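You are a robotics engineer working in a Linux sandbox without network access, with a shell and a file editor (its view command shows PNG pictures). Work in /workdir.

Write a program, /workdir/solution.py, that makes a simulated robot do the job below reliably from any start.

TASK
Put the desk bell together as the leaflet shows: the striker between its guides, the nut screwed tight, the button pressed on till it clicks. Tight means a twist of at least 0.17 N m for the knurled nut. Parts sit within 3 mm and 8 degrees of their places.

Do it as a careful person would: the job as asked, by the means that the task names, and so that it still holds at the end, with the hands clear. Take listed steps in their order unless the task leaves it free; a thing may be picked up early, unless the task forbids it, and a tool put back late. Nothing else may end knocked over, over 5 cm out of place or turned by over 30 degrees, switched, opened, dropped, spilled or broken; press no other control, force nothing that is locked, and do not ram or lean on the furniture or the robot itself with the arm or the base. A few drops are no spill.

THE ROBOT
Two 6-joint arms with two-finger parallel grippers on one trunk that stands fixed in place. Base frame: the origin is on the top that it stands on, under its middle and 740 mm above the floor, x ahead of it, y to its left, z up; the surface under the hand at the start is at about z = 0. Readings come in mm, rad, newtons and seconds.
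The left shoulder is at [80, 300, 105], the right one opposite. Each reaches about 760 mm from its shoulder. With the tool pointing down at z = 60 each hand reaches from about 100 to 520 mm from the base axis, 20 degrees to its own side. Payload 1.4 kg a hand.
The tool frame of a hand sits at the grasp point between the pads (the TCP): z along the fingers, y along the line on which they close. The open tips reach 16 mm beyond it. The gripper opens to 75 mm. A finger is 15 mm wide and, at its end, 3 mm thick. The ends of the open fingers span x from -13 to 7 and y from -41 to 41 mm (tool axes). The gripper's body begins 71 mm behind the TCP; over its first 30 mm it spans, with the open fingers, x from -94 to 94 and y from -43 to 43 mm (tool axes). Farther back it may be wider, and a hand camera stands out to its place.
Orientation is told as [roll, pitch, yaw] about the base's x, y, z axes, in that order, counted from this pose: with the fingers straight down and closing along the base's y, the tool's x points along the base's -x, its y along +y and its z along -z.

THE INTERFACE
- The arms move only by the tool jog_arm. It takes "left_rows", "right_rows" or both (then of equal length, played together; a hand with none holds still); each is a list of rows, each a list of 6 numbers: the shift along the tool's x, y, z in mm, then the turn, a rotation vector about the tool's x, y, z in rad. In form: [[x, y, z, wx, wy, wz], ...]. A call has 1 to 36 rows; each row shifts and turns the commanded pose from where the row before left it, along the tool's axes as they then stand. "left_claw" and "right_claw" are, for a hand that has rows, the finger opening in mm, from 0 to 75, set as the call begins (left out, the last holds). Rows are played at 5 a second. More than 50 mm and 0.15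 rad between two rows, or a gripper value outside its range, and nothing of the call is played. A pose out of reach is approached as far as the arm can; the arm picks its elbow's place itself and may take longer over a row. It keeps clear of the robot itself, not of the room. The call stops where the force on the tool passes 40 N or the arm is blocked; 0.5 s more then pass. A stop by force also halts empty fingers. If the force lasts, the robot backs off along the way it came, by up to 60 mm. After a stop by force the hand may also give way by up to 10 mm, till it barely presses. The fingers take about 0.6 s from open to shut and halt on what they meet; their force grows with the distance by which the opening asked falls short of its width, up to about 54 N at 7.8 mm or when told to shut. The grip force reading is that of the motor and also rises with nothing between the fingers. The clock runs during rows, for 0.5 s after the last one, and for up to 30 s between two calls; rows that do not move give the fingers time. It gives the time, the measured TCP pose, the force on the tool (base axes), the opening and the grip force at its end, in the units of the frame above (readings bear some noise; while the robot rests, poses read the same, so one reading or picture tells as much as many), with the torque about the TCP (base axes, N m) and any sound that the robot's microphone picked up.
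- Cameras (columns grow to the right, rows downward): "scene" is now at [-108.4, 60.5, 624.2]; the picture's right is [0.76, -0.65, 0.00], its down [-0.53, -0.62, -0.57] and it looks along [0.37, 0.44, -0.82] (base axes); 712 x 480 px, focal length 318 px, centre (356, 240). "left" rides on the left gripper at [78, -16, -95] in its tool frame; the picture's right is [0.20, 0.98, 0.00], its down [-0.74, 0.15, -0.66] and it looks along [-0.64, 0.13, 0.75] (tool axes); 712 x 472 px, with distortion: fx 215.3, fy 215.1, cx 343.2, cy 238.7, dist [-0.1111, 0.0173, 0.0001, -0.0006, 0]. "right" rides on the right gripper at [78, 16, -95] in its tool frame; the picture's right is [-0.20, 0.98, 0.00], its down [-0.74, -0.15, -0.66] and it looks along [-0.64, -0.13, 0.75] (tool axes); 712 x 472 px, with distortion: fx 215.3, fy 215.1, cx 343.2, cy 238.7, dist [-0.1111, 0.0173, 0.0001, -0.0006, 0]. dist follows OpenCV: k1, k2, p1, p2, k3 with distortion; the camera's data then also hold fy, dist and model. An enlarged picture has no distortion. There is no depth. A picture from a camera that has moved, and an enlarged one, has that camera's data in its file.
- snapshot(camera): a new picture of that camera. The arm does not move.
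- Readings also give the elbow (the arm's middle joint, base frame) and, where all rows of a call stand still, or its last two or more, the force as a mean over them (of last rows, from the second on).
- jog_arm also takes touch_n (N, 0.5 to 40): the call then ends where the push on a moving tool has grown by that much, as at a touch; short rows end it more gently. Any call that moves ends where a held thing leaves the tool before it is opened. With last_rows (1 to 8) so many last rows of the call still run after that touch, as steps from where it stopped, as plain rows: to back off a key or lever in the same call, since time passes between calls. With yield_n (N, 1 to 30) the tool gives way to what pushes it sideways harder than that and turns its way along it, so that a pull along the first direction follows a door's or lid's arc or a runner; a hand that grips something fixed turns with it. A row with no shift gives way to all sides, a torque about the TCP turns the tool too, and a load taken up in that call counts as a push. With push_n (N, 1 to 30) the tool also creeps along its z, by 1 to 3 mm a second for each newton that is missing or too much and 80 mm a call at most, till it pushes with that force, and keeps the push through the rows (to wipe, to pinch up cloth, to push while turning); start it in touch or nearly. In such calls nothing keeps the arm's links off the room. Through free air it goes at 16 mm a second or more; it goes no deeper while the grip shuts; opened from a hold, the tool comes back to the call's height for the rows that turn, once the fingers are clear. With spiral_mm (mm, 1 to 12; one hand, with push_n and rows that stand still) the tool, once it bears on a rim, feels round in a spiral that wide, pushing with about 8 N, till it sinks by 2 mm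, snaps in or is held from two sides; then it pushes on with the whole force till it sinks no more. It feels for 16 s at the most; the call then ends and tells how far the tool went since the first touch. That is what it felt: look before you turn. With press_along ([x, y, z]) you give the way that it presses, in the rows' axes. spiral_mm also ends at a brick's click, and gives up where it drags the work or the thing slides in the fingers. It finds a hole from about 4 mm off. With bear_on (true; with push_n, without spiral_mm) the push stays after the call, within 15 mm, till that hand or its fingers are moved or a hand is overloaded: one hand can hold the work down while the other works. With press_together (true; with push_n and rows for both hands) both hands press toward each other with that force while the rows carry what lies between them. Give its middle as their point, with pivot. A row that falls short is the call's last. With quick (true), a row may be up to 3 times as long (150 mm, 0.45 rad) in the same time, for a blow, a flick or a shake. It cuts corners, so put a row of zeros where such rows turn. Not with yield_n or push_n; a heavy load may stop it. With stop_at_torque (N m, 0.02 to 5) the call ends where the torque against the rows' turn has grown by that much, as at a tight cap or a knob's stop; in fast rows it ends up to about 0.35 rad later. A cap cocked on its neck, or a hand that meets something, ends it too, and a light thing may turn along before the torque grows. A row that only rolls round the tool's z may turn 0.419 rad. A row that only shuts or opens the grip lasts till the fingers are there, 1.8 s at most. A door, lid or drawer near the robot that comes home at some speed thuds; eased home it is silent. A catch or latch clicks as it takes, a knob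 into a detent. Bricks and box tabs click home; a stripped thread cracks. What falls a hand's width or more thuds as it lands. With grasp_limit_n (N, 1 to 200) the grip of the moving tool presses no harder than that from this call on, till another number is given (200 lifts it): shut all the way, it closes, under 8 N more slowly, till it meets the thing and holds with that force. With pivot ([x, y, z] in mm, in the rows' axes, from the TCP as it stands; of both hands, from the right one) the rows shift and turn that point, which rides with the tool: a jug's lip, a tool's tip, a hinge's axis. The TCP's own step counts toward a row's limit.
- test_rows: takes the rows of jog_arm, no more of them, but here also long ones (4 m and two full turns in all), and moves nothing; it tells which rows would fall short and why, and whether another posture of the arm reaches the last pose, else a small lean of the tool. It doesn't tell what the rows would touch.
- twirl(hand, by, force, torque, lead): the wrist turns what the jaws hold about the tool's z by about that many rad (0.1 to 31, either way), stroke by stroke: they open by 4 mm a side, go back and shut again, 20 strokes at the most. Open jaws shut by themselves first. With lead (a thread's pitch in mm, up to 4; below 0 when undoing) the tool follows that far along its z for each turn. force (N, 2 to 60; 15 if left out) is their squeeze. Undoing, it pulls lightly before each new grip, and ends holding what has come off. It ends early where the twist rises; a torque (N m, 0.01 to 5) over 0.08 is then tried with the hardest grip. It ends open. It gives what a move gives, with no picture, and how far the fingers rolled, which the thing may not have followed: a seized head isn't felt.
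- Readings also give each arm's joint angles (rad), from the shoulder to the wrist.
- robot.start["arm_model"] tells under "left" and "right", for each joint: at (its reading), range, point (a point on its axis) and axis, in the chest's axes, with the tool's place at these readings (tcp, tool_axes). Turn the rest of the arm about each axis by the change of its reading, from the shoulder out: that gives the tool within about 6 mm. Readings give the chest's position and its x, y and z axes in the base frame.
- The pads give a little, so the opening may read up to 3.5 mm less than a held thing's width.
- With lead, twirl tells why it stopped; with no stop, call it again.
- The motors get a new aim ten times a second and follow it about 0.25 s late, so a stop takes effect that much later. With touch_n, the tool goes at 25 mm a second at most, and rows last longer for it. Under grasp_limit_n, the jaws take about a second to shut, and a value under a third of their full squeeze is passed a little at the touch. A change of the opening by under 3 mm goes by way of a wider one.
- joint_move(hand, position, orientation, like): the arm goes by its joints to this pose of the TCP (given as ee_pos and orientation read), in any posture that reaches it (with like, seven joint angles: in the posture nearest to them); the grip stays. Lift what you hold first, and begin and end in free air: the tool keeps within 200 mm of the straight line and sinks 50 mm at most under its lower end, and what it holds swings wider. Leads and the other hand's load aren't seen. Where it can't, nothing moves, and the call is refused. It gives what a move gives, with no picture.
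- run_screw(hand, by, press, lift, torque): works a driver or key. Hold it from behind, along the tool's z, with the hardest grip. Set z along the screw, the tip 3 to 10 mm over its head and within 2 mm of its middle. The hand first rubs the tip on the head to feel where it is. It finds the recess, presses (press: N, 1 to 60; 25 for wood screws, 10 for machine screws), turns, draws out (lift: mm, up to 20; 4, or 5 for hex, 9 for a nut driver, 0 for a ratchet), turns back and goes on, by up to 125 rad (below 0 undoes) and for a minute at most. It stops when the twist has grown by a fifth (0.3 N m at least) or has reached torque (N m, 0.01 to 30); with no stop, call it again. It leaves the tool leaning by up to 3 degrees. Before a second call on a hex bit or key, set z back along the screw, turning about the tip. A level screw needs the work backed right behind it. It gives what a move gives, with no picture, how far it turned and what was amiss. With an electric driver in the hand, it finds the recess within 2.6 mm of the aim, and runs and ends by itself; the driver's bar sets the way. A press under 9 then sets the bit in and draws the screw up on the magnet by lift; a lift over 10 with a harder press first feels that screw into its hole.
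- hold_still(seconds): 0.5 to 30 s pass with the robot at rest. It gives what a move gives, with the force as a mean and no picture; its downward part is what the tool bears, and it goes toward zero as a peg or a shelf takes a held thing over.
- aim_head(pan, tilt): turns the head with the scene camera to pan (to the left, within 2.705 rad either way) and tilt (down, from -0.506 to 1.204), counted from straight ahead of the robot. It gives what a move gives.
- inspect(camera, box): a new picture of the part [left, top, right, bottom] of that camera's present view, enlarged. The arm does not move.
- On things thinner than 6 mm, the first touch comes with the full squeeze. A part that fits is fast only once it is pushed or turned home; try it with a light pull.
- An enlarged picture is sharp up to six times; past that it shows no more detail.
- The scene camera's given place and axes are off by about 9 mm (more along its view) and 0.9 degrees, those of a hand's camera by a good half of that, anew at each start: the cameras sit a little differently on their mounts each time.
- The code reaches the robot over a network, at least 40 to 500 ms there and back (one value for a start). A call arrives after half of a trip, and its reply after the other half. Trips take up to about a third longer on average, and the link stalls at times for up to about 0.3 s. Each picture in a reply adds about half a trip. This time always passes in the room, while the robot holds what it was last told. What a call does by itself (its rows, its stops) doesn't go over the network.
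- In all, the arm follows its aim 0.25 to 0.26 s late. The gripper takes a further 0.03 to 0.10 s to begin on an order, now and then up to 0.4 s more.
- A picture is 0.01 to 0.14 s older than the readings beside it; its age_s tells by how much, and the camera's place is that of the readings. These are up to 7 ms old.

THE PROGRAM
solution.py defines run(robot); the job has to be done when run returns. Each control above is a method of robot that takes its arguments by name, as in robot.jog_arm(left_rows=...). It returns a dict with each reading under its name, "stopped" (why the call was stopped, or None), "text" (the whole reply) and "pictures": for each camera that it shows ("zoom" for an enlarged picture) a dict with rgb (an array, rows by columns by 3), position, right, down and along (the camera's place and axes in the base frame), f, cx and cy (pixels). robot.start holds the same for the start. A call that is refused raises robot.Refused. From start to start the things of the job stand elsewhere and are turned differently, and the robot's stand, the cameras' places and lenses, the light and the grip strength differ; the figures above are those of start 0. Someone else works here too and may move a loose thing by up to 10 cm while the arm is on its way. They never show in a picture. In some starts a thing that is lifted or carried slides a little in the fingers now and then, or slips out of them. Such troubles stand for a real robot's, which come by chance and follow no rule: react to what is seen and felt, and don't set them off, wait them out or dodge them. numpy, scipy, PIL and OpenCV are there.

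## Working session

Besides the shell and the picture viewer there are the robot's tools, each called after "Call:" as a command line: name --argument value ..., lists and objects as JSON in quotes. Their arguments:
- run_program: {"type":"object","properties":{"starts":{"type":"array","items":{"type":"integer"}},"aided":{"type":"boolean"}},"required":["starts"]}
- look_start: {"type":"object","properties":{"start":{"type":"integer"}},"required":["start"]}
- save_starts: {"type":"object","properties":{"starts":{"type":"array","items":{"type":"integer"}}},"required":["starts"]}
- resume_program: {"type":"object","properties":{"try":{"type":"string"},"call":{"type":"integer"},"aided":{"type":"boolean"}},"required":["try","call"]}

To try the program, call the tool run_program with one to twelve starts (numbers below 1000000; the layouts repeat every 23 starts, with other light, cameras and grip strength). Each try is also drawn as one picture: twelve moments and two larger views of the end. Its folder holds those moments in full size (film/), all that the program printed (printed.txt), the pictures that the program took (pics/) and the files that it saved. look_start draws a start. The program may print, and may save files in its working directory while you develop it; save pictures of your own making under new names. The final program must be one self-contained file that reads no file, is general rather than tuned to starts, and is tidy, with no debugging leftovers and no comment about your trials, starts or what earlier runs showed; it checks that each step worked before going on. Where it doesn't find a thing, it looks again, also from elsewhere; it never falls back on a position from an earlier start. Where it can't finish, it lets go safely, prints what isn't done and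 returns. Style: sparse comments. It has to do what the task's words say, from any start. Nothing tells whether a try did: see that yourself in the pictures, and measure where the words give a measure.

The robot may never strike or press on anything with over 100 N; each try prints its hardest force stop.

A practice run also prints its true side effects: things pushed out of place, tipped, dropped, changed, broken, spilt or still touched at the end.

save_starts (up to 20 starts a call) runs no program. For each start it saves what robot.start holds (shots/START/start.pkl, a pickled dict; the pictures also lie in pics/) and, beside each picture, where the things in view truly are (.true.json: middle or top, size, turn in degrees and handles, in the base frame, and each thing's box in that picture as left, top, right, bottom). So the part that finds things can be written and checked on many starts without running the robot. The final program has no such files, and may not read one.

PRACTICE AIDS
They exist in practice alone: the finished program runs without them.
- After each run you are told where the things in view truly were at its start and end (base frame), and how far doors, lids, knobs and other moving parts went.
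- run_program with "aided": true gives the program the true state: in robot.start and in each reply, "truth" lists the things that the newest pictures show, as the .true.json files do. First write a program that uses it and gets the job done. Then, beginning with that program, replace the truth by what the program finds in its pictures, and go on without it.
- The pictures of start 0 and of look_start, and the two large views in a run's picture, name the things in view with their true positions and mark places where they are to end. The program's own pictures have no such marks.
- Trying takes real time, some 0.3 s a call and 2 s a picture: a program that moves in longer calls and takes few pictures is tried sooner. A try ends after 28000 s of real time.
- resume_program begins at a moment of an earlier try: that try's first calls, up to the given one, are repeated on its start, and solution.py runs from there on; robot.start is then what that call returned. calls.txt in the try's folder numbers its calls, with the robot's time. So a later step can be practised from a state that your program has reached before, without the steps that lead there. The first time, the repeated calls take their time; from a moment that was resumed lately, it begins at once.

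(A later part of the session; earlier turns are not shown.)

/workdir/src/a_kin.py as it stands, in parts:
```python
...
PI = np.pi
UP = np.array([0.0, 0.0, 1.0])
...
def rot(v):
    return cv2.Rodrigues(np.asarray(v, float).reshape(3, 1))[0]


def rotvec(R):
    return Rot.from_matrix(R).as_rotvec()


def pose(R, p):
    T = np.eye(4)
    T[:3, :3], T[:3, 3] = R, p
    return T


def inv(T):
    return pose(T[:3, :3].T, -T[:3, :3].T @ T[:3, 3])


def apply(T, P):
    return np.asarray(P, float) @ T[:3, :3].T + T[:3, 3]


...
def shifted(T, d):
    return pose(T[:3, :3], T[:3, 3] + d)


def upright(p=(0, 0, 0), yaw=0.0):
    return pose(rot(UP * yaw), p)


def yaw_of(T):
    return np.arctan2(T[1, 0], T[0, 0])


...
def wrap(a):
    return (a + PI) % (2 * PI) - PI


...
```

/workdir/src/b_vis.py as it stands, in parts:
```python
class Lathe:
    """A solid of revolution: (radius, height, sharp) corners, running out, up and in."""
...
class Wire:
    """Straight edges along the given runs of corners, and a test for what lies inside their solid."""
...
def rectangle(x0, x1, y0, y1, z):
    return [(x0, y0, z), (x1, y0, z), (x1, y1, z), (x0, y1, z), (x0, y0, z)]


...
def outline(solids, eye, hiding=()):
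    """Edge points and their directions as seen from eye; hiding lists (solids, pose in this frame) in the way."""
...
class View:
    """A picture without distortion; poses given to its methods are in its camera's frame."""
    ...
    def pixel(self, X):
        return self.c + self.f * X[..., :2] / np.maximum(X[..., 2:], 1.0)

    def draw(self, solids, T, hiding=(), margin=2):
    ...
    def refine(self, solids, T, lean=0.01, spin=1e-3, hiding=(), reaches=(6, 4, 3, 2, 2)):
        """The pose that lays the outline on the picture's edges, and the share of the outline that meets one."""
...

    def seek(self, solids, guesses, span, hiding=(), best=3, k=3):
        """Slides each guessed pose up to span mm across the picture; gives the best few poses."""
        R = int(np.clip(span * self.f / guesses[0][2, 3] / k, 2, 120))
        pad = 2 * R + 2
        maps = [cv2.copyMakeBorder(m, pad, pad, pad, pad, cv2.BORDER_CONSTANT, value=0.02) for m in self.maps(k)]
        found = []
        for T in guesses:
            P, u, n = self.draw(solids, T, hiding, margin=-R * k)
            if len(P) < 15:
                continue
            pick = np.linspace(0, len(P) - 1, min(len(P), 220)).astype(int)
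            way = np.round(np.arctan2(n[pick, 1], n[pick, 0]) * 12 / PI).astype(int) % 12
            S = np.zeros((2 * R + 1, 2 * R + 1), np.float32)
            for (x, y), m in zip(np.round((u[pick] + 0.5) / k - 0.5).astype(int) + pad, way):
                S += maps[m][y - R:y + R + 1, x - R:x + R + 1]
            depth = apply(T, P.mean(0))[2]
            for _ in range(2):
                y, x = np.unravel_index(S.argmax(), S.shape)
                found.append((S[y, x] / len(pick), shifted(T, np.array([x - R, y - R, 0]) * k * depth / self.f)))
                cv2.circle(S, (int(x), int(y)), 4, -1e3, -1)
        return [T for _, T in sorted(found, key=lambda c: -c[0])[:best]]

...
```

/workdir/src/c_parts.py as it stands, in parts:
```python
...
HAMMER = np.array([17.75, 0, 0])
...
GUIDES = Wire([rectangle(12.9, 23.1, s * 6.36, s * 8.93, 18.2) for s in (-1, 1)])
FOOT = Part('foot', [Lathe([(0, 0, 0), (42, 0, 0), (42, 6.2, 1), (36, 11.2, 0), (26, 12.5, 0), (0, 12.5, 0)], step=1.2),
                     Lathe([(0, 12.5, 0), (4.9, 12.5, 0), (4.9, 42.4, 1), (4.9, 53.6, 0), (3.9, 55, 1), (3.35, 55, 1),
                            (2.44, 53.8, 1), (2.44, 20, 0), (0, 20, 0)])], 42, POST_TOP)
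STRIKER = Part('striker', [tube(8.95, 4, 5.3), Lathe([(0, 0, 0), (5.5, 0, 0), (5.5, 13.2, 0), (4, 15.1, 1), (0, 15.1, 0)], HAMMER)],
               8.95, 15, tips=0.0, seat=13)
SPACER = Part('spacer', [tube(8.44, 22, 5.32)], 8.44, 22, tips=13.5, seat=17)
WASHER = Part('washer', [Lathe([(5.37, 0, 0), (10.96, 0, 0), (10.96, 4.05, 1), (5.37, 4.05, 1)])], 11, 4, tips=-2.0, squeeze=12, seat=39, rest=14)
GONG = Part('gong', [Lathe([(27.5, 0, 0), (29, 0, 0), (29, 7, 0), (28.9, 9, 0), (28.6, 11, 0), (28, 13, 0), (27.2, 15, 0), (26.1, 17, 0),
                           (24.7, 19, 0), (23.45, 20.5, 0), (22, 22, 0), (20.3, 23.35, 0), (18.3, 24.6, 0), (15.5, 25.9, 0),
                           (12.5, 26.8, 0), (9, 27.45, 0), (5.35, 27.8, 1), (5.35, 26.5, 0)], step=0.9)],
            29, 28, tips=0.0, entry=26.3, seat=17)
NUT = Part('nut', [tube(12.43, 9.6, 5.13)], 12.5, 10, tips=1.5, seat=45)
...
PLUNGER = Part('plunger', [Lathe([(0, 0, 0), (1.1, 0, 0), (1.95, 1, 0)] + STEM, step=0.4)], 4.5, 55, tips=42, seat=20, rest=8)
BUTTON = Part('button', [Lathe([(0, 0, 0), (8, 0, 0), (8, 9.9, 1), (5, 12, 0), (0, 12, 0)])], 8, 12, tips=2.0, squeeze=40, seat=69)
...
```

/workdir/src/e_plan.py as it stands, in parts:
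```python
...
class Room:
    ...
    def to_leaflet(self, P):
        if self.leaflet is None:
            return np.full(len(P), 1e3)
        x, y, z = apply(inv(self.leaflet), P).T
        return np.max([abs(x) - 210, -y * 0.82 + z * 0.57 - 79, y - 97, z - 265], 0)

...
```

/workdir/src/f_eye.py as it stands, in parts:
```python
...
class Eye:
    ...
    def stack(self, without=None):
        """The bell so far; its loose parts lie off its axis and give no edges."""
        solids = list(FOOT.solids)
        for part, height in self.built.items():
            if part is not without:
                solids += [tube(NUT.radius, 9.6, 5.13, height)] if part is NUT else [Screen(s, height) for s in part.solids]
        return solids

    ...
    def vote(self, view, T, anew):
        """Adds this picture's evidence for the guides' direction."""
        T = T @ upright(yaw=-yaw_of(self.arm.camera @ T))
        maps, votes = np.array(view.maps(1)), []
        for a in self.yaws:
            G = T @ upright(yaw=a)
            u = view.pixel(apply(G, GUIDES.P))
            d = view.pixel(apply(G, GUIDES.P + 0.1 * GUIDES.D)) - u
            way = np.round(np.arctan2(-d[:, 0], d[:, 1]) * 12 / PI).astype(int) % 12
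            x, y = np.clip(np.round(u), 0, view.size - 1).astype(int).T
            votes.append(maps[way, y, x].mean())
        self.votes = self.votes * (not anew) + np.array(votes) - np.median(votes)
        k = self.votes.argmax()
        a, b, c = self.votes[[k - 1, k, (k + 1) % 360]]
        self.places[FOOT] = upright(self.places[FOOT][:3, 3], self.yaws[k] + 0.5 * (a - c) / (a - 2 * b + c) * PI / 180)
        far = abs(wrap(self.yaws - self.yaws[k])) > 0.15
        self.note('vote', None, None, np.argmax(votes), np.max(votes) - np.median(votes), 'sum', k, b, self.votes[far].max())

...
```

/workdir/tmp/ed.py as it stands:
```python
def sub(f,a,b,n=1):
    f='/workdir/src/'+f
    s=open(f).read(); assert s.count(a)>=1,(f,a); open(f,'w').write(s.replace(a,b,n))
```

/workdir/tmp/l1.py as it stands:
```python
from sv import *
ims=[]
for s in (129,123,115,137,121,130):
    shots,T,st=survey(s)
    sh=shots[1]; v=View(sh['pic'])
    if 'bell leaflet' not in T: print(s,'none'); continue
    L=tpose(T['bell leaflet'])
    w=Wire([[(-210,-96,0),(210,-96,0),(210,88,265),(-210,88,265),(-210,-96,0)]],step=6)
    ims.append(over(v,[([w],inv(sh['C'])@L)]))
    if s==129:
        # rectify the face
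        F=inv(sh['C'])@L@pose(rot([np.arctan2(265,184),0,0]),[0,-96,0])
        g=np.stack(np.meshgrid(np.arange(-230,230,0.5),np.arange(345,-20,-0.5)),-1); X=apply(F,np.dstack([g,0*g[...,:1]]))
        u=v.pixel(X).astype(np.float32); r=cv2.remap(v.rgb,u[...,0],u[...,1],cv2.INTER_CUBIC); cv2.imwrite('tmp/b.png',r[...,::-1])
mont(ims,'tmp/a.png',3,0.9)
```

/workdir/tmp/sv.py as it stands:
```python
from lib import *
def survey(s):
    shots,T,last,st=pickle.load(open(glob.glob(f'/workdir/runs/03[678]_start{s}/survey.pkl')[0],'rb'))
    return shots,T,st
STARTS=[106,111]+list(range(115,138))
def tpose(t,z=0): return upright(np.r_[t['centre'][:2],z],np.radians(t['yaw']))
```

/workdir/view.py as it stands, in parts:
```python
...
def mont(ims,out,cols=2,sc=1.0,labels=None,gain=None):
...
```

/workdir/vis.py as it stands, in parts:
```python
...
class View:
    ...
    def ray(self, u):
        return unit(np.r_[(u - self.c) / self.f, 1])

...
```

View /workdir/tmp/a.png

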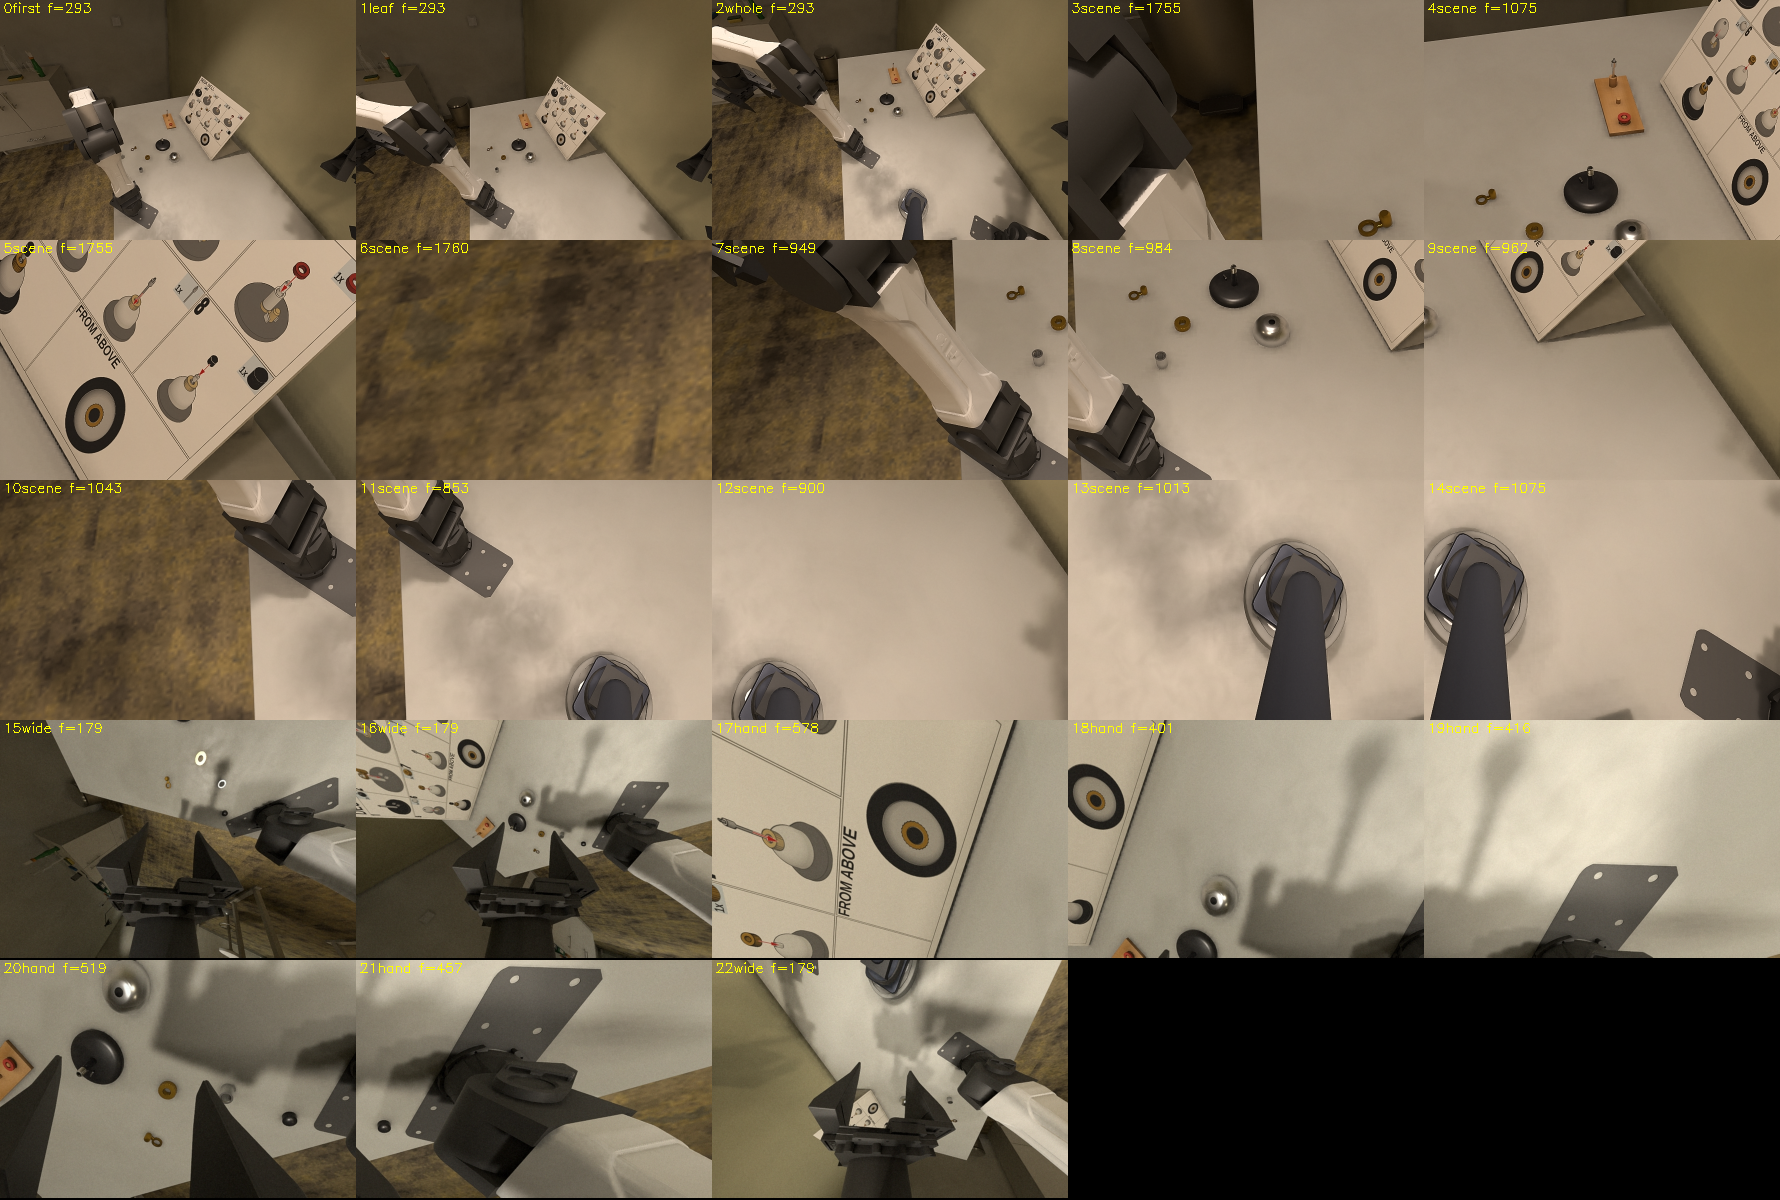

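```bash
cd /workdir && echo $PYTHONPATH; cat > py <<'E'
#!/bin/sh
cd /workdir; PYTHONPATH=$PYTHONPATH:/workdir:/workdir/tmp exec python "$@"
E
chmod +x py; ./py tmp/l1.py
```

```text
(no output)
```

View /workdir/tmp/a.png

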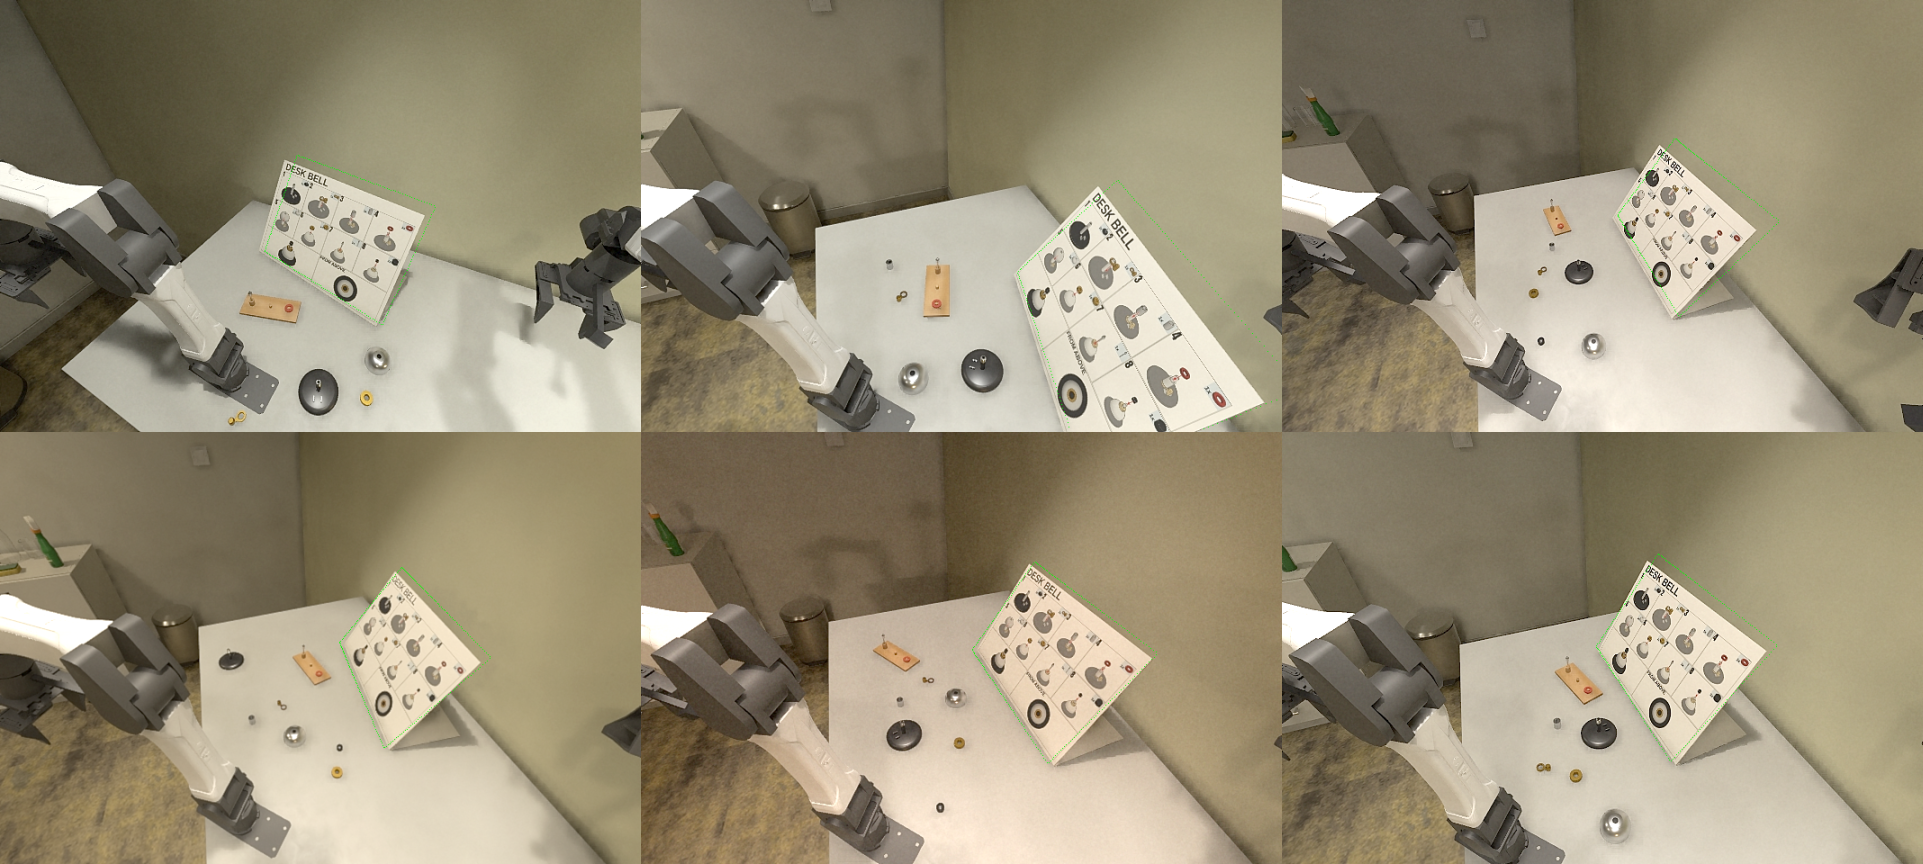

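View /workdir/tmp/b.png

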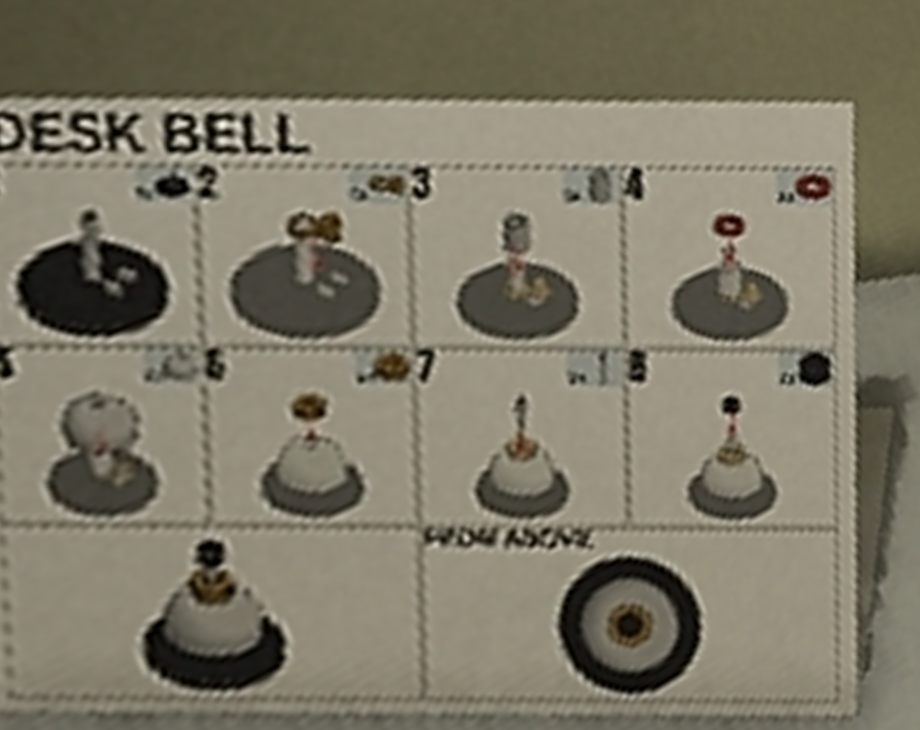

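```bash
cd /workdir && cat > tmp/l1.py <<'E'
from sv import *
acc=0
def face(sl,L): 
    return [(x,-96.5+s*np.cos(sl),s*np.sin(sl)) for x,s in ((-210,0),(210,0),(210,L),(-210,L),(-210,0))]
for sl in (57,60,63,66):
  res=[];acc=0
  for s in STARTS:
    shots,T,st=survey(s)
    sh=shots[1]; v=View(sh['pic'])
    if 'bell leaflet' not in T: continue
    L=tpose(T['bell leaflet']); a=np.radians(sl)
    w=Wire([face(a,265/np.sin(a))],step=6)
    G,share=v.refine([w],inv(sh['C'])@L,lean=0.01,spin=0.01,reaches=(8,8,6,4,3,2))
    D=inv(L)@sh['C']@G; res.append(np.r_[share,D[:3,3],np.degrees(rotvec(D[:3,:3]))])
    F=G@pose(rot([a,0,0]),[0,-96.5,0])
    g=np.stack(np.meshgrid(np.arange(-230,230,0.5),np.arange(330,-20,-0.5)),-1); X=apply(F,np.dstack([g,0*g[...,:1]]))
    u=v.pixel(X).astype(np.float32); acc=acc+cv2.remap(v.rgb,u[...,0],u[...,1],cv2.INTER_CUBIC)/1.0
  print(sl,len(res),np.mean(res,0),np.std(res,0))
  if sl==60: cv2.imwrite('tmp/b.png',(acc/len(res))[...,::-1]*1.3)
E
./py tmp/l1.py
```

```text
57 25 [  0.61 -11.59  10.05 -17.26   0.16  -0.02   0.01] [ 0.13 16.32 14.66 19.44  0.11  0.3   0.33]
60 25 [ 0.86 -5.15  4.6  -6.27  0.29  0.22  0.2 ] [0.13 8.75 8.97 7.31 0.37 0.46 0.55]
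63 25 [ 0.71  2.06  0.13  4.66 -0.15 -0.02 -0.1 ] [ 0.08 13.1  13.51 16.48  0.14  0.34  0.38]
66 25 [ 0.6  -0.95  6.17 -8.7  -0.02  0.19 -0.1 ] [ 0.07 11.43 14.26 16.71  0.07  0.28  0.33][ WARN:0@4.852] global loadsave.cpp:1063 imwrite_ Unsupported depth image for selected encoder is fallbacked to CV_8U.
```

View /workdir/tmp/b.png

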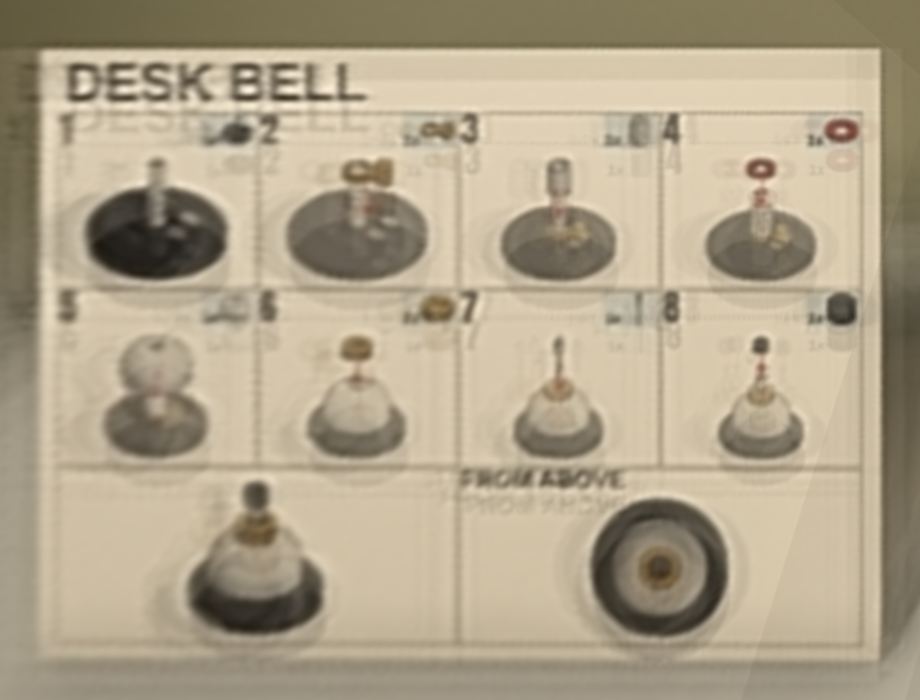

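```bash
cd /workdir && python - <<'E'
import sys; sys.path.insert(0,'tmp')
from ed import sub
sub('b_vis.py','''    def seek(self, solids''','''    def score(self, P, D, poses, k):
        """Mean edge evidence at points P with directions D, for each of many poses."""
        maps, R = np.array(self.maps(k)), poses[:, :3, :3].transpose(0, 2, 1)
        X = P @ R + poses[:, None, :3, 3]
        u = self.pixel(X)
        d = self.pixel(X + 0.1 * D @ R) - u
        way = np.round(np.arctan2(-d[..., 0], d[..., 1]) * 12 / PI).astype(int) % 12
        u = np.round((u + 0.5) / k - 0.5).astype(int)
        v = np.clip(u, 0, np.array(maps.shape[:0:-1]) - 1)
        return (maps[way, v[..., 1], v[..., 0]] * (u == v).all(-1)).mean(1)

    def colours(self, u):
        """Logarithms of the median colour within an outline and of that round it."""
        masks = [np.zeros(self.rgb.shape[:2], np.uint8) for _ in range(3)]
        for mask, scale in zip(masks, (0.9, 1.3, 1.9)):
            cv2.fillConvexPoly(mask, cv2.convexHull(np.int32(u.mean(0) + (u - u.mean(0)) * scale)), 1)
        return [np.log(np.median(np.r_[self.rgb[mask > 0], [[99, 99, 99]]], 0) + 8) for mask in (masks[0], masks[2] - (masks[2] & masks[1]))]

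    def seek(self, solids''')
sub('f_eye.py','''        maps, votes = np.array(view.maps(1)), []
        for a in self.yaws:
            G = T @ upright(yaw=a)
            u = view.pixel(apply(G, GUIDES.P))
            d = view.pixel(apply(G, GUIDES.P + 0.1 * GUIDES.D)) - u
            way = np.round(np.arctan2(-d[:, 0], d[:, 1]) * 12 / PI).astype(int) % 12
            x, y = np.clip(np.round(u), 0, view.size - 1).astype(int).T
            votes.append(maps[way, y, x].mean())
        self.votes = self.votes * (not anew) + np.array(votes) - np.median(votes)
''','''        votes = view.score(GUIDES.P, GUIDES.D, np.array([T @ upright(yaw=a) for a in self.yaws]), 1)
        self.votes = self.votes * (not anew) + votes - np.median(votes)
''')
sub('e_plan.py','-y * 0.82 + z * 0.57 - 79','z * 0.5 - y * 0.866 - 84')
E
cat >> src/c_parts.py <<'E'


def leaflet():
    turn = np.arange(13) * PI / 6
    runs = [rectangle(-210, 210, 0, 306, 0)] + [[(-201, s, 0), (201, s, 0)] for s in (96.5, 185.5, 273.5)]
    runs += [[(x, s, 0), (x, 273.5, 0)] for x, s in ((-100.5, 96.5), (0, 8.5), (100.5, 96.5))]
    runs += [np.c_[100 + 35 * np.cos(turn), 46.5 + 35 * np.sin(turn), 0 * turn]]
    return [Wire([apply(pose(rot([PI / 3, 0, 0]), [0, -96.5, 0]), run) for run in group], step=step) for group, step in ((runs[:1] + runs[-1:], 16), (runs[1:-1], 8))]


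LEAFLET = leaflet()
E
cat > tmp/l2.py <<'E'
from sv import *
def find_leaflet(view,C):
    P,D=LEAFLET[0].P,LEAFLET[0].D
    spots=np.array([(x,y,0) for x in np.arange(0,900,18) for y in np.arange(-550,900,18) if 280<np.hypot(x,y)<950],float)
    found=[]
    for turn in np.arange(-1.0,1.0,0.05):
        yaw=np.arctan2(spots[:,1],spots[:,0])-PI/2+turn
        poses=np.tile(np.eye(4),(len(spots),1,1)); poses[:,:3,:3]=Rot.from_rotvec(np.outer(yaw,UP)).as_matrix(); poses[:,:3,3]=spots
        poses=inv(C)@poses
        sc=view.score(P,D,poses,3)
        found+=[(sc[i],poses[i]) for i in np.argsort(-sc)[:2]]
    found.sort(key=lambda c:-c[0])
    fits=[view.refine(LEAFLET,T,lean=0.015,spin=0.05,reaches=(6,4,3,2,2)) for _,T in found[:12]]
    k=int(np.argmax([f[1] for f in fits]))
    return C@fits[k][0],fits[k][1],k,found[k][0]
for s in STARTS:
    shots,T,st=survey(s); L=tpose(T['bell leaflet']); out=f'{s} '
    for sh in shots[:3]:
        t=time.time(); W,share,k,sc=find_leaflet(View(sh['pic']),sh['C'])
        D=inv(L)@W; out+=f"| {share:.2f} k{k} {sc:.2f} {D[:3,3].round()} {np.degrees(yaw_of(D)):.1f} "
    print(out,round(time.time()-t,1))
E
./py tmp/l2.py
```

```text
106 | 0.51 k1 0.27 [  3.   7. -10.] 1.4 | 0.61 k7 0.30 [  0.  11. -15.] 3.2 | 0.61 k9 0.27 [ -2.   8. -15.] 3.4  1.8
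111 | 0.61 k1 0.41 [10.  1. -9.] -1.0 | 0.61 k1 0.41 [10.  1. -9.] -1.0 | 0.65 k1 0.43 [ 4.  7. -8.] 0.4  1.9
115 | 0.61 k0 0.32 [ -9. -18. -14.] 1.4 | 0.64 k0 0.35 [ -9. -15. -16.] 0.7 | 0.61 k0 0.29 [  5. -19. -11.] -0.6  2.2
116 | 0.62 k0 0.39 [-21.   6.  -1.] 1.3 | 0.62 k0 0.39 [-21.   6.  -1.] 1.3 | 0.61 k1 0.38 [-14.  -1.   3.] 1.7  1.7
117 | 0.62 k4 0.37 [-16.  13.   2.] -0.2 | 0.62 k4 0.36 [-16.  13.   2.] -0.3 | 0.63 k4 0.38 [-16.  13.  -0.] 0.2  2.2
118 | 0.31 k1 0.22 [ 86. -43.   7.] 5.3 | 0.32 k1 0.23 [ 87. -44.   8.] 5.1 | 0.28 k3 0.21 [ 67. -23.  -5.] 6.7  1.9
119 | 0.59 k1 0.28 [-12.  21. -20.] -0.5 | 0.59 k1 0.33 [ -7.  17. -15.] -0.9 | 0.58 k0 0.33 [ 3. 12. -8.] -0.7  2.8
120 | 0.59 k1 0.41 [ -1.  -0. -10.] -0.8 | 0.59 k4 0.37 [ -4.   0. -11.] 0.4 | 0.58 k3 0.33 [-5. -6. -8.] -0.7  3.6
121 | 0.64 k3 0.31 [ 3. 12. -0.] -0.7 | 0.65 k2 0.35 [ 4. 11.  0.] -0.8 | 0.67 k2 0.36 [ 0. 15.  3.] -0.3  2.1
122 | 0.63 k2 0.36 [ 14.  20. -15.] -0.8 | 0.64 k2 0.40 [ 14.  20. -14.] -0.9 | 0.57 k2 0.41 [14. 17. -7.] -0.1  2.0
123 | 0.68 k0 0.26 [  2. -13.  -7.] -0.1 | 0.68 k0 0.26 [  2. -13.  -7.] -0.1 | 0.55 k3 0.26 [ 11. -10.   1.] -0.3  2.1
124 | 0.66 k1 0.33 [-14. -13.   0.] -0.0 | 0.63 k1 0.33 [-13. -15.   1.] -0.3 | 0.67 k0 0.32 [-10. -11.  -3.] -0.3  2.6
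125 | 0.65 k7 0.29 [-12.  19. -20.] 2.0 | 0.64 k6 0.30 [-12.  19. -19.] 1.9 | 0.69 k5 0.30 [-10.  12. -21.] 1.9  1.7
126 | 0.67 k4 0.31 [-9. -5. -4.] 1.0 | 0.67 k4 0.31 [-9. -5. -4.] 1.0 | 0.66 k5 0.27 [-10.  -6.  -2.] 1.0  1.9
127 | 0.61 k6 0.30 [ 0. -1. -3.] -1.0 | 0.61 k0 0.41 [ -4.   2. -10.] 0.0 | 0.62 k2 0.36 [ -4.   3. -10.] 0.6  1.6
128 | 0.36 k2 0.21 [43.  6. -4.] 5.9 | 0.36 k5 0.21 [41.  8. -6.] 5.7 | 0.32 k1 0.20 [51. -3. -6.] 6.2  1.6
129 | 0.56 k4 0.28 [-17. -10.  -1.] -0.3 | 0.64 k7 0.32 [-12.  -9.  -3.] 0.9 | 0.68 k2 0.35 [ -6. -17.   3.] 0.2  1.7
130 | 0.58 k0 0.37 [ 3.  1. -6.] 2.8 | 0.62 k0 0.41 [ 6.  3. -4.] 0.2 | 0.68 k1 0.35 [ -3.   7. -13.] 2.0  1.8
131 | 0.65 k1 0.36 [ 1.  4. -3.] -0.3 | 0.65 k3 0.36 [-6.  3. -2.] -0.3 | 0.66 k5 0.32 [-2.  8. -4.] 0.7  1.6
132 | 0.66 k2 0.34 [-1. 11. -7.] 0.6 | 0.66 k2 0.34 [-1. 11. -7.] 0.6 | 0.68 k3 0.32 [-2. 10. -5.] 0.9  1.6
133 | 0.65 k3 0.39 [-21.  -3.  -4.] 1.3 | 0.66 k3 0.41 [-22.  -3.  -5.] 1.8 | 0.68 k5 0.32 [-23.  -6.  -8.] 2.4  1.8
134 | 0.63 k1 0.40 [-17.  11.   8.] 0.2 | 0.63 k1 0.40 [-19.  12.   6.] 0.1 | 0.62 k1 0.42 [-18.  11.   7.] 0.2  1.7
135 | 0.67 k1 0.37 [ -7. -23.   2.] 0.5 | 0.66 k3 0.31 [-10. -22.   1.] 1.7 | 0.68 k1 0.36 [ -7. -23.   2.] 0.4  1.9
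136 | 0.63 k0 0.44 [-10.  -9.   3.] -0.5 | 0.63 k0 0.43 [-10.  -9.   3.] -0.5 | 0.66 k0 0.42 [-8. -8.  1.] -0.5  1.8
137 | 0.34 k1 0.22 [-8. 15. -3.] 3.9 | 0.34 k1 0.22 [-8. 15. -3.] 3.8 | 0.34 k3 0.20 [29.  6. -2.] 3.5  2.0
```

```bash
cd /workdir && sed -i 's/np.arange(-1.0,1.0,0.05)/np.arange(-1.5,1.5,0.05)/; s/for sh in shots\[:3\]/for sh in shots[:1]/' tmp/l2.py && ./py tmp/l2.py | awk '{printf "%s %s; ", $1, $3}'; cat > tmp/l3.py <<'E'
from sv import *
ims=[]
for s in (115,116,119,123,125,128,129,132,137,134,121,131):
    shots,T,st=survey(s)
    p=np.array(T['bell parts board']['centre'],float)
    best=None
    for sh in shots:
        if sh['kind']=='scene':
            v=View(sh['pic']); u=v.pixel(apply(inv(sh['C']),p)); m=min(u.min(),(v.size-u).min())
            if best is None or m>best[0]: best=m,v,u
    m,v,u=best; im=cv2.getRectSubPix(v.rgb,(300,300),tuple(map(float,u))); ims.append(im)
mont(ims,'tmp/a.png',4,1.4,gain=1.2)
E
./py tmp/l3.py
```

```text
106 0.51; 111 0.62; 115 0.62; 116 0.63; 117 0.62; 118 0.58; 119 0.63; 120 0.59; 121 0.64; 122 0.63; 123 0.68; 124 0.66; 125 0.65; 126 0.67; 127 0.61; 128 0.61; 129 0.56; 130 0.58; 131 0.65; 132 0.66; 133 0.65; 134 0.63; 135 0.67; 136 0.63; 137 0.58; 
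```

View /workdir/tmp/a.png

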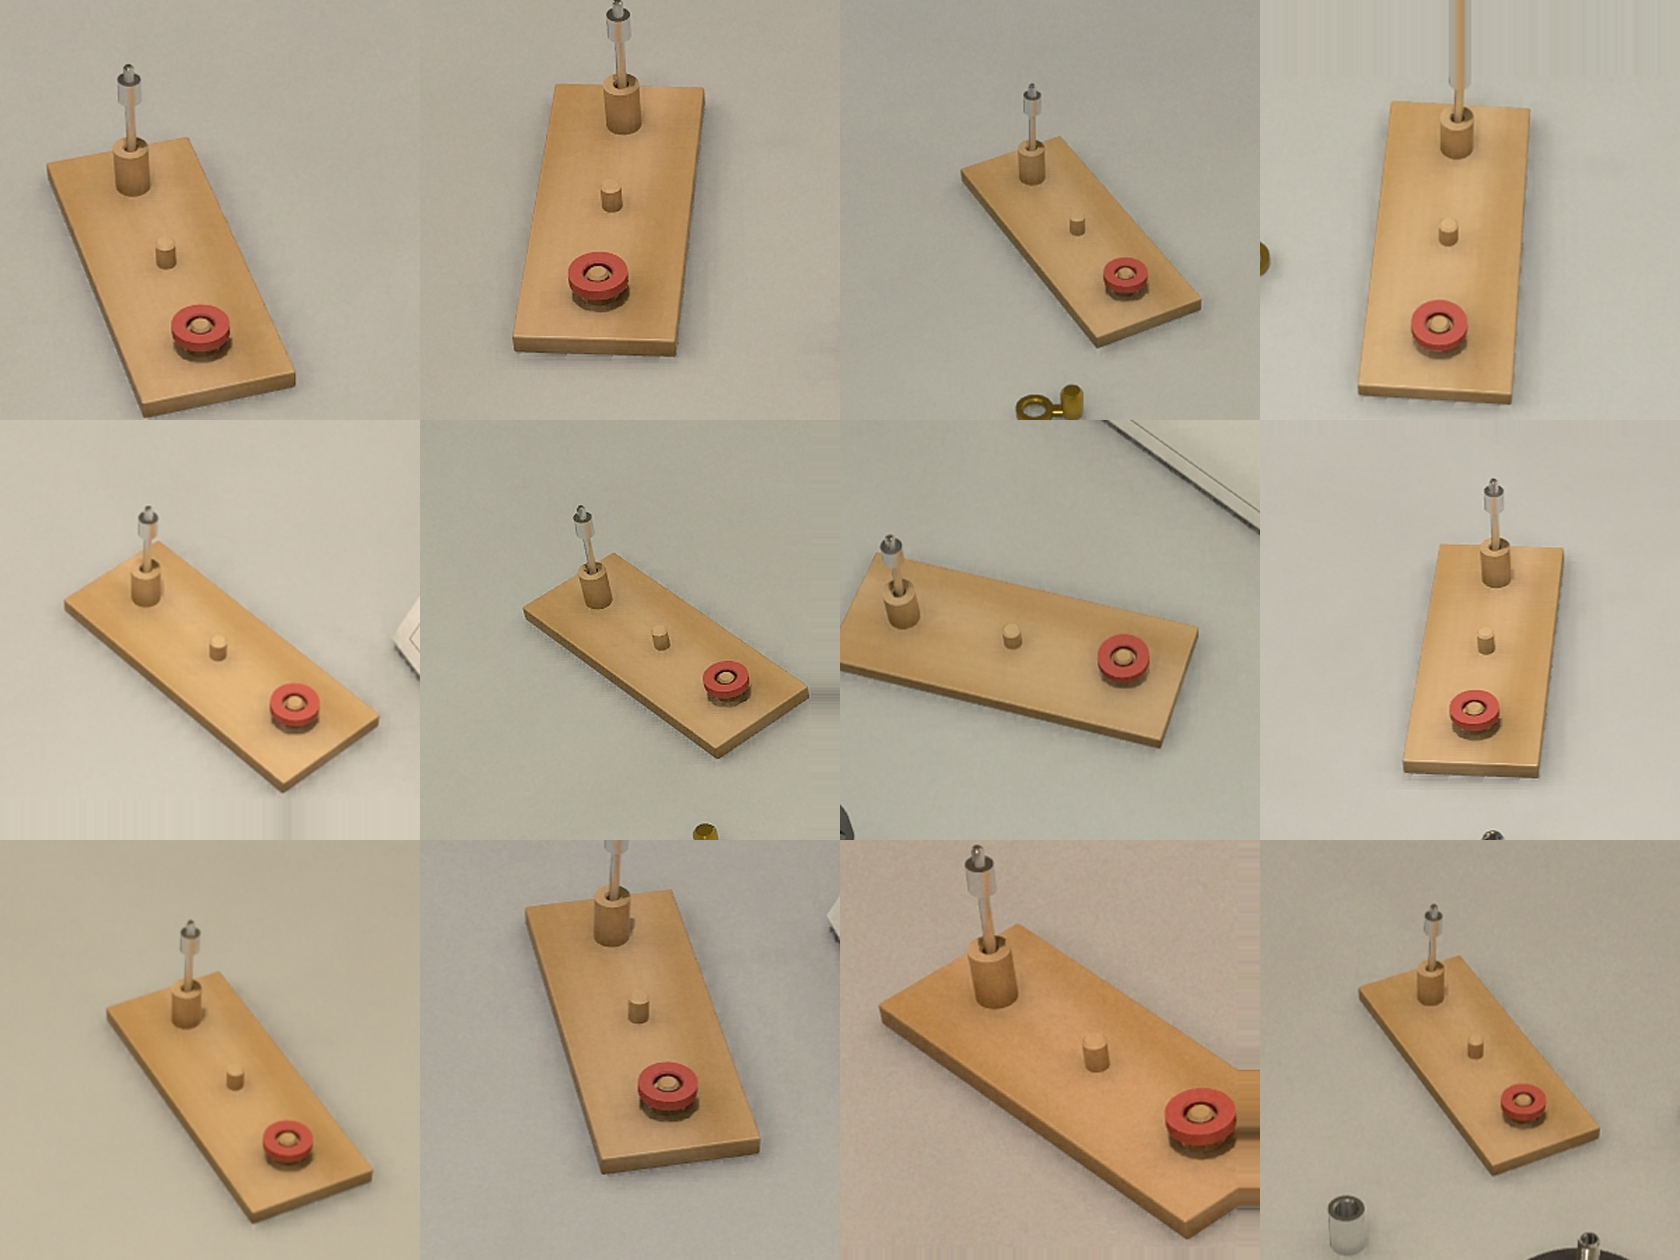

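```bash
cd /workdir && cat > tmp/d1.py <<'E'
from sv import *
import sys
NAMES = {'bell foot': FOOT, 'bell striker': STRIKER, 'bell spacer': SPACER, 'fibre washer': WASHER, 'bell gong': GONG, 'knurled nut': NUT, 'bell plunger': PLUNGER, 'bell button': BUTTON}
SOCKET=Lathe([(0,0,0),(6.5,0,0),(6.5,18,1),(3.2,18,1),(3.2,10,0),(0,10,0)])
def grounded(C,T,part):
    eye=C[:3,3]; ray=apply(C@T,part.middle)-eye
    W=upright(yaw=yaw_of(C@T))
    return shifted(W,eye+ray*(part.rest+part.middle[2]-eye[2])/ray[2]-apply(W,part.middle))
def spot(view,C,grid,part,step):
    back=inv(C)
    solids=[SOCKET]+part.showing if part is PLUNGER else part.solids
    anchor=solids[:1] if part is STRIKER else solids
    out=[]
    for T in view.seek(anchor,[back@upright(p+UP*part.rest) for p in grid],0.7*step,best=5,k=2):
        T=back@grounded(C,T,part)
        if part is STRIKER:
            eye=inv(T)[:3,3]; P,D=outline([Lathe([(0, 0, 0), (5.5, 0, 0), (5.5, 13.2, 0), (4, 15.1, 1), (0, 15.1, 0)])],eye)
            yaws=np.arange(48)*PI/24
            sc=view.score(P,D,np.array([T@upright(apply(upright(yaw=a),HAMMER)) for a in yaws]),2)
            T=T@upright(yaw=yaws[sc.argmax()])
        T,share=view.refine(solids,T,lean=0.02,spin=0.1 if part is STRIKER else 1e-3,reaches=(4,3,2,2))
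        P,u,n=view.draw(solids,T); Pall=outline(solids,inv(T)[:3,3])[0]
        if len(P)<15: continue
        W=grounded(C,T,part)
        scale=np.linalg.norm(W[:3,3]-C[:3,3])/np.linalg.norm(T[:3,3])
        ins,outs=view.colours(u)
        out.append(dict(W=W,share=share,seen=len(P)/len(Pall),scale=scale,ins=ins,outs=outs))
    return out
if __name__=='__main__':
  rows=[]
  for s in STARTS[int(sys.argv[1])::2]:
    shots,T,st=survey(s); t0=time.time(); L=tpose(T['bell leaflet'])
    for i,sh in enumerate(shots):
        if sh['kind'] not in ('scene','hand'): continue
        v=View(sh['pic'])
        for n,part in NAMES.items():
            Wt=tpose(T[n])@upright([-7.5*(part is STRIKER),0,0])
            for c in spot(v,sh['C'],sh['grid'],part,(80 if s<115 else 70) if sh['kind']=='scene' else 40):
                c.update(s=s,i=i,kind=sh['kind'],part=part.name,err=(c['W']-Wt)[:2,3],dyaw=np.degrees(wrap(yaw_of(c['W'])-yaw_of(Wt))),C=sh['C'],L=L,links=sh['links'])
                rows.append(c)
    print(s,time.time()-t0,flush=True)
  pickle.dump(rows,open(f'tmp/cands{sys.argv[1]}.pkl','wb'))
E
export OMP_NUM_THREADS=1 OPENBLAS_NUM_THREADS=1; (./py tmp/d1.py 0 > tmp/d0.log 2>&1 &  ./py tmp/d1.py 1 > tmp/d1.log 2>&1; wait); tail -n 3 tmp/d0.log tmp/d1.log
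```

```text
==> tmp/d0.log <==
133 39.96088981628418
135 42.66979789733887
137 40.994277000427246

==> tmp/d1.log <==
132 42.85614538192749
134 38.81860423088074
136 45.84817957878113
```

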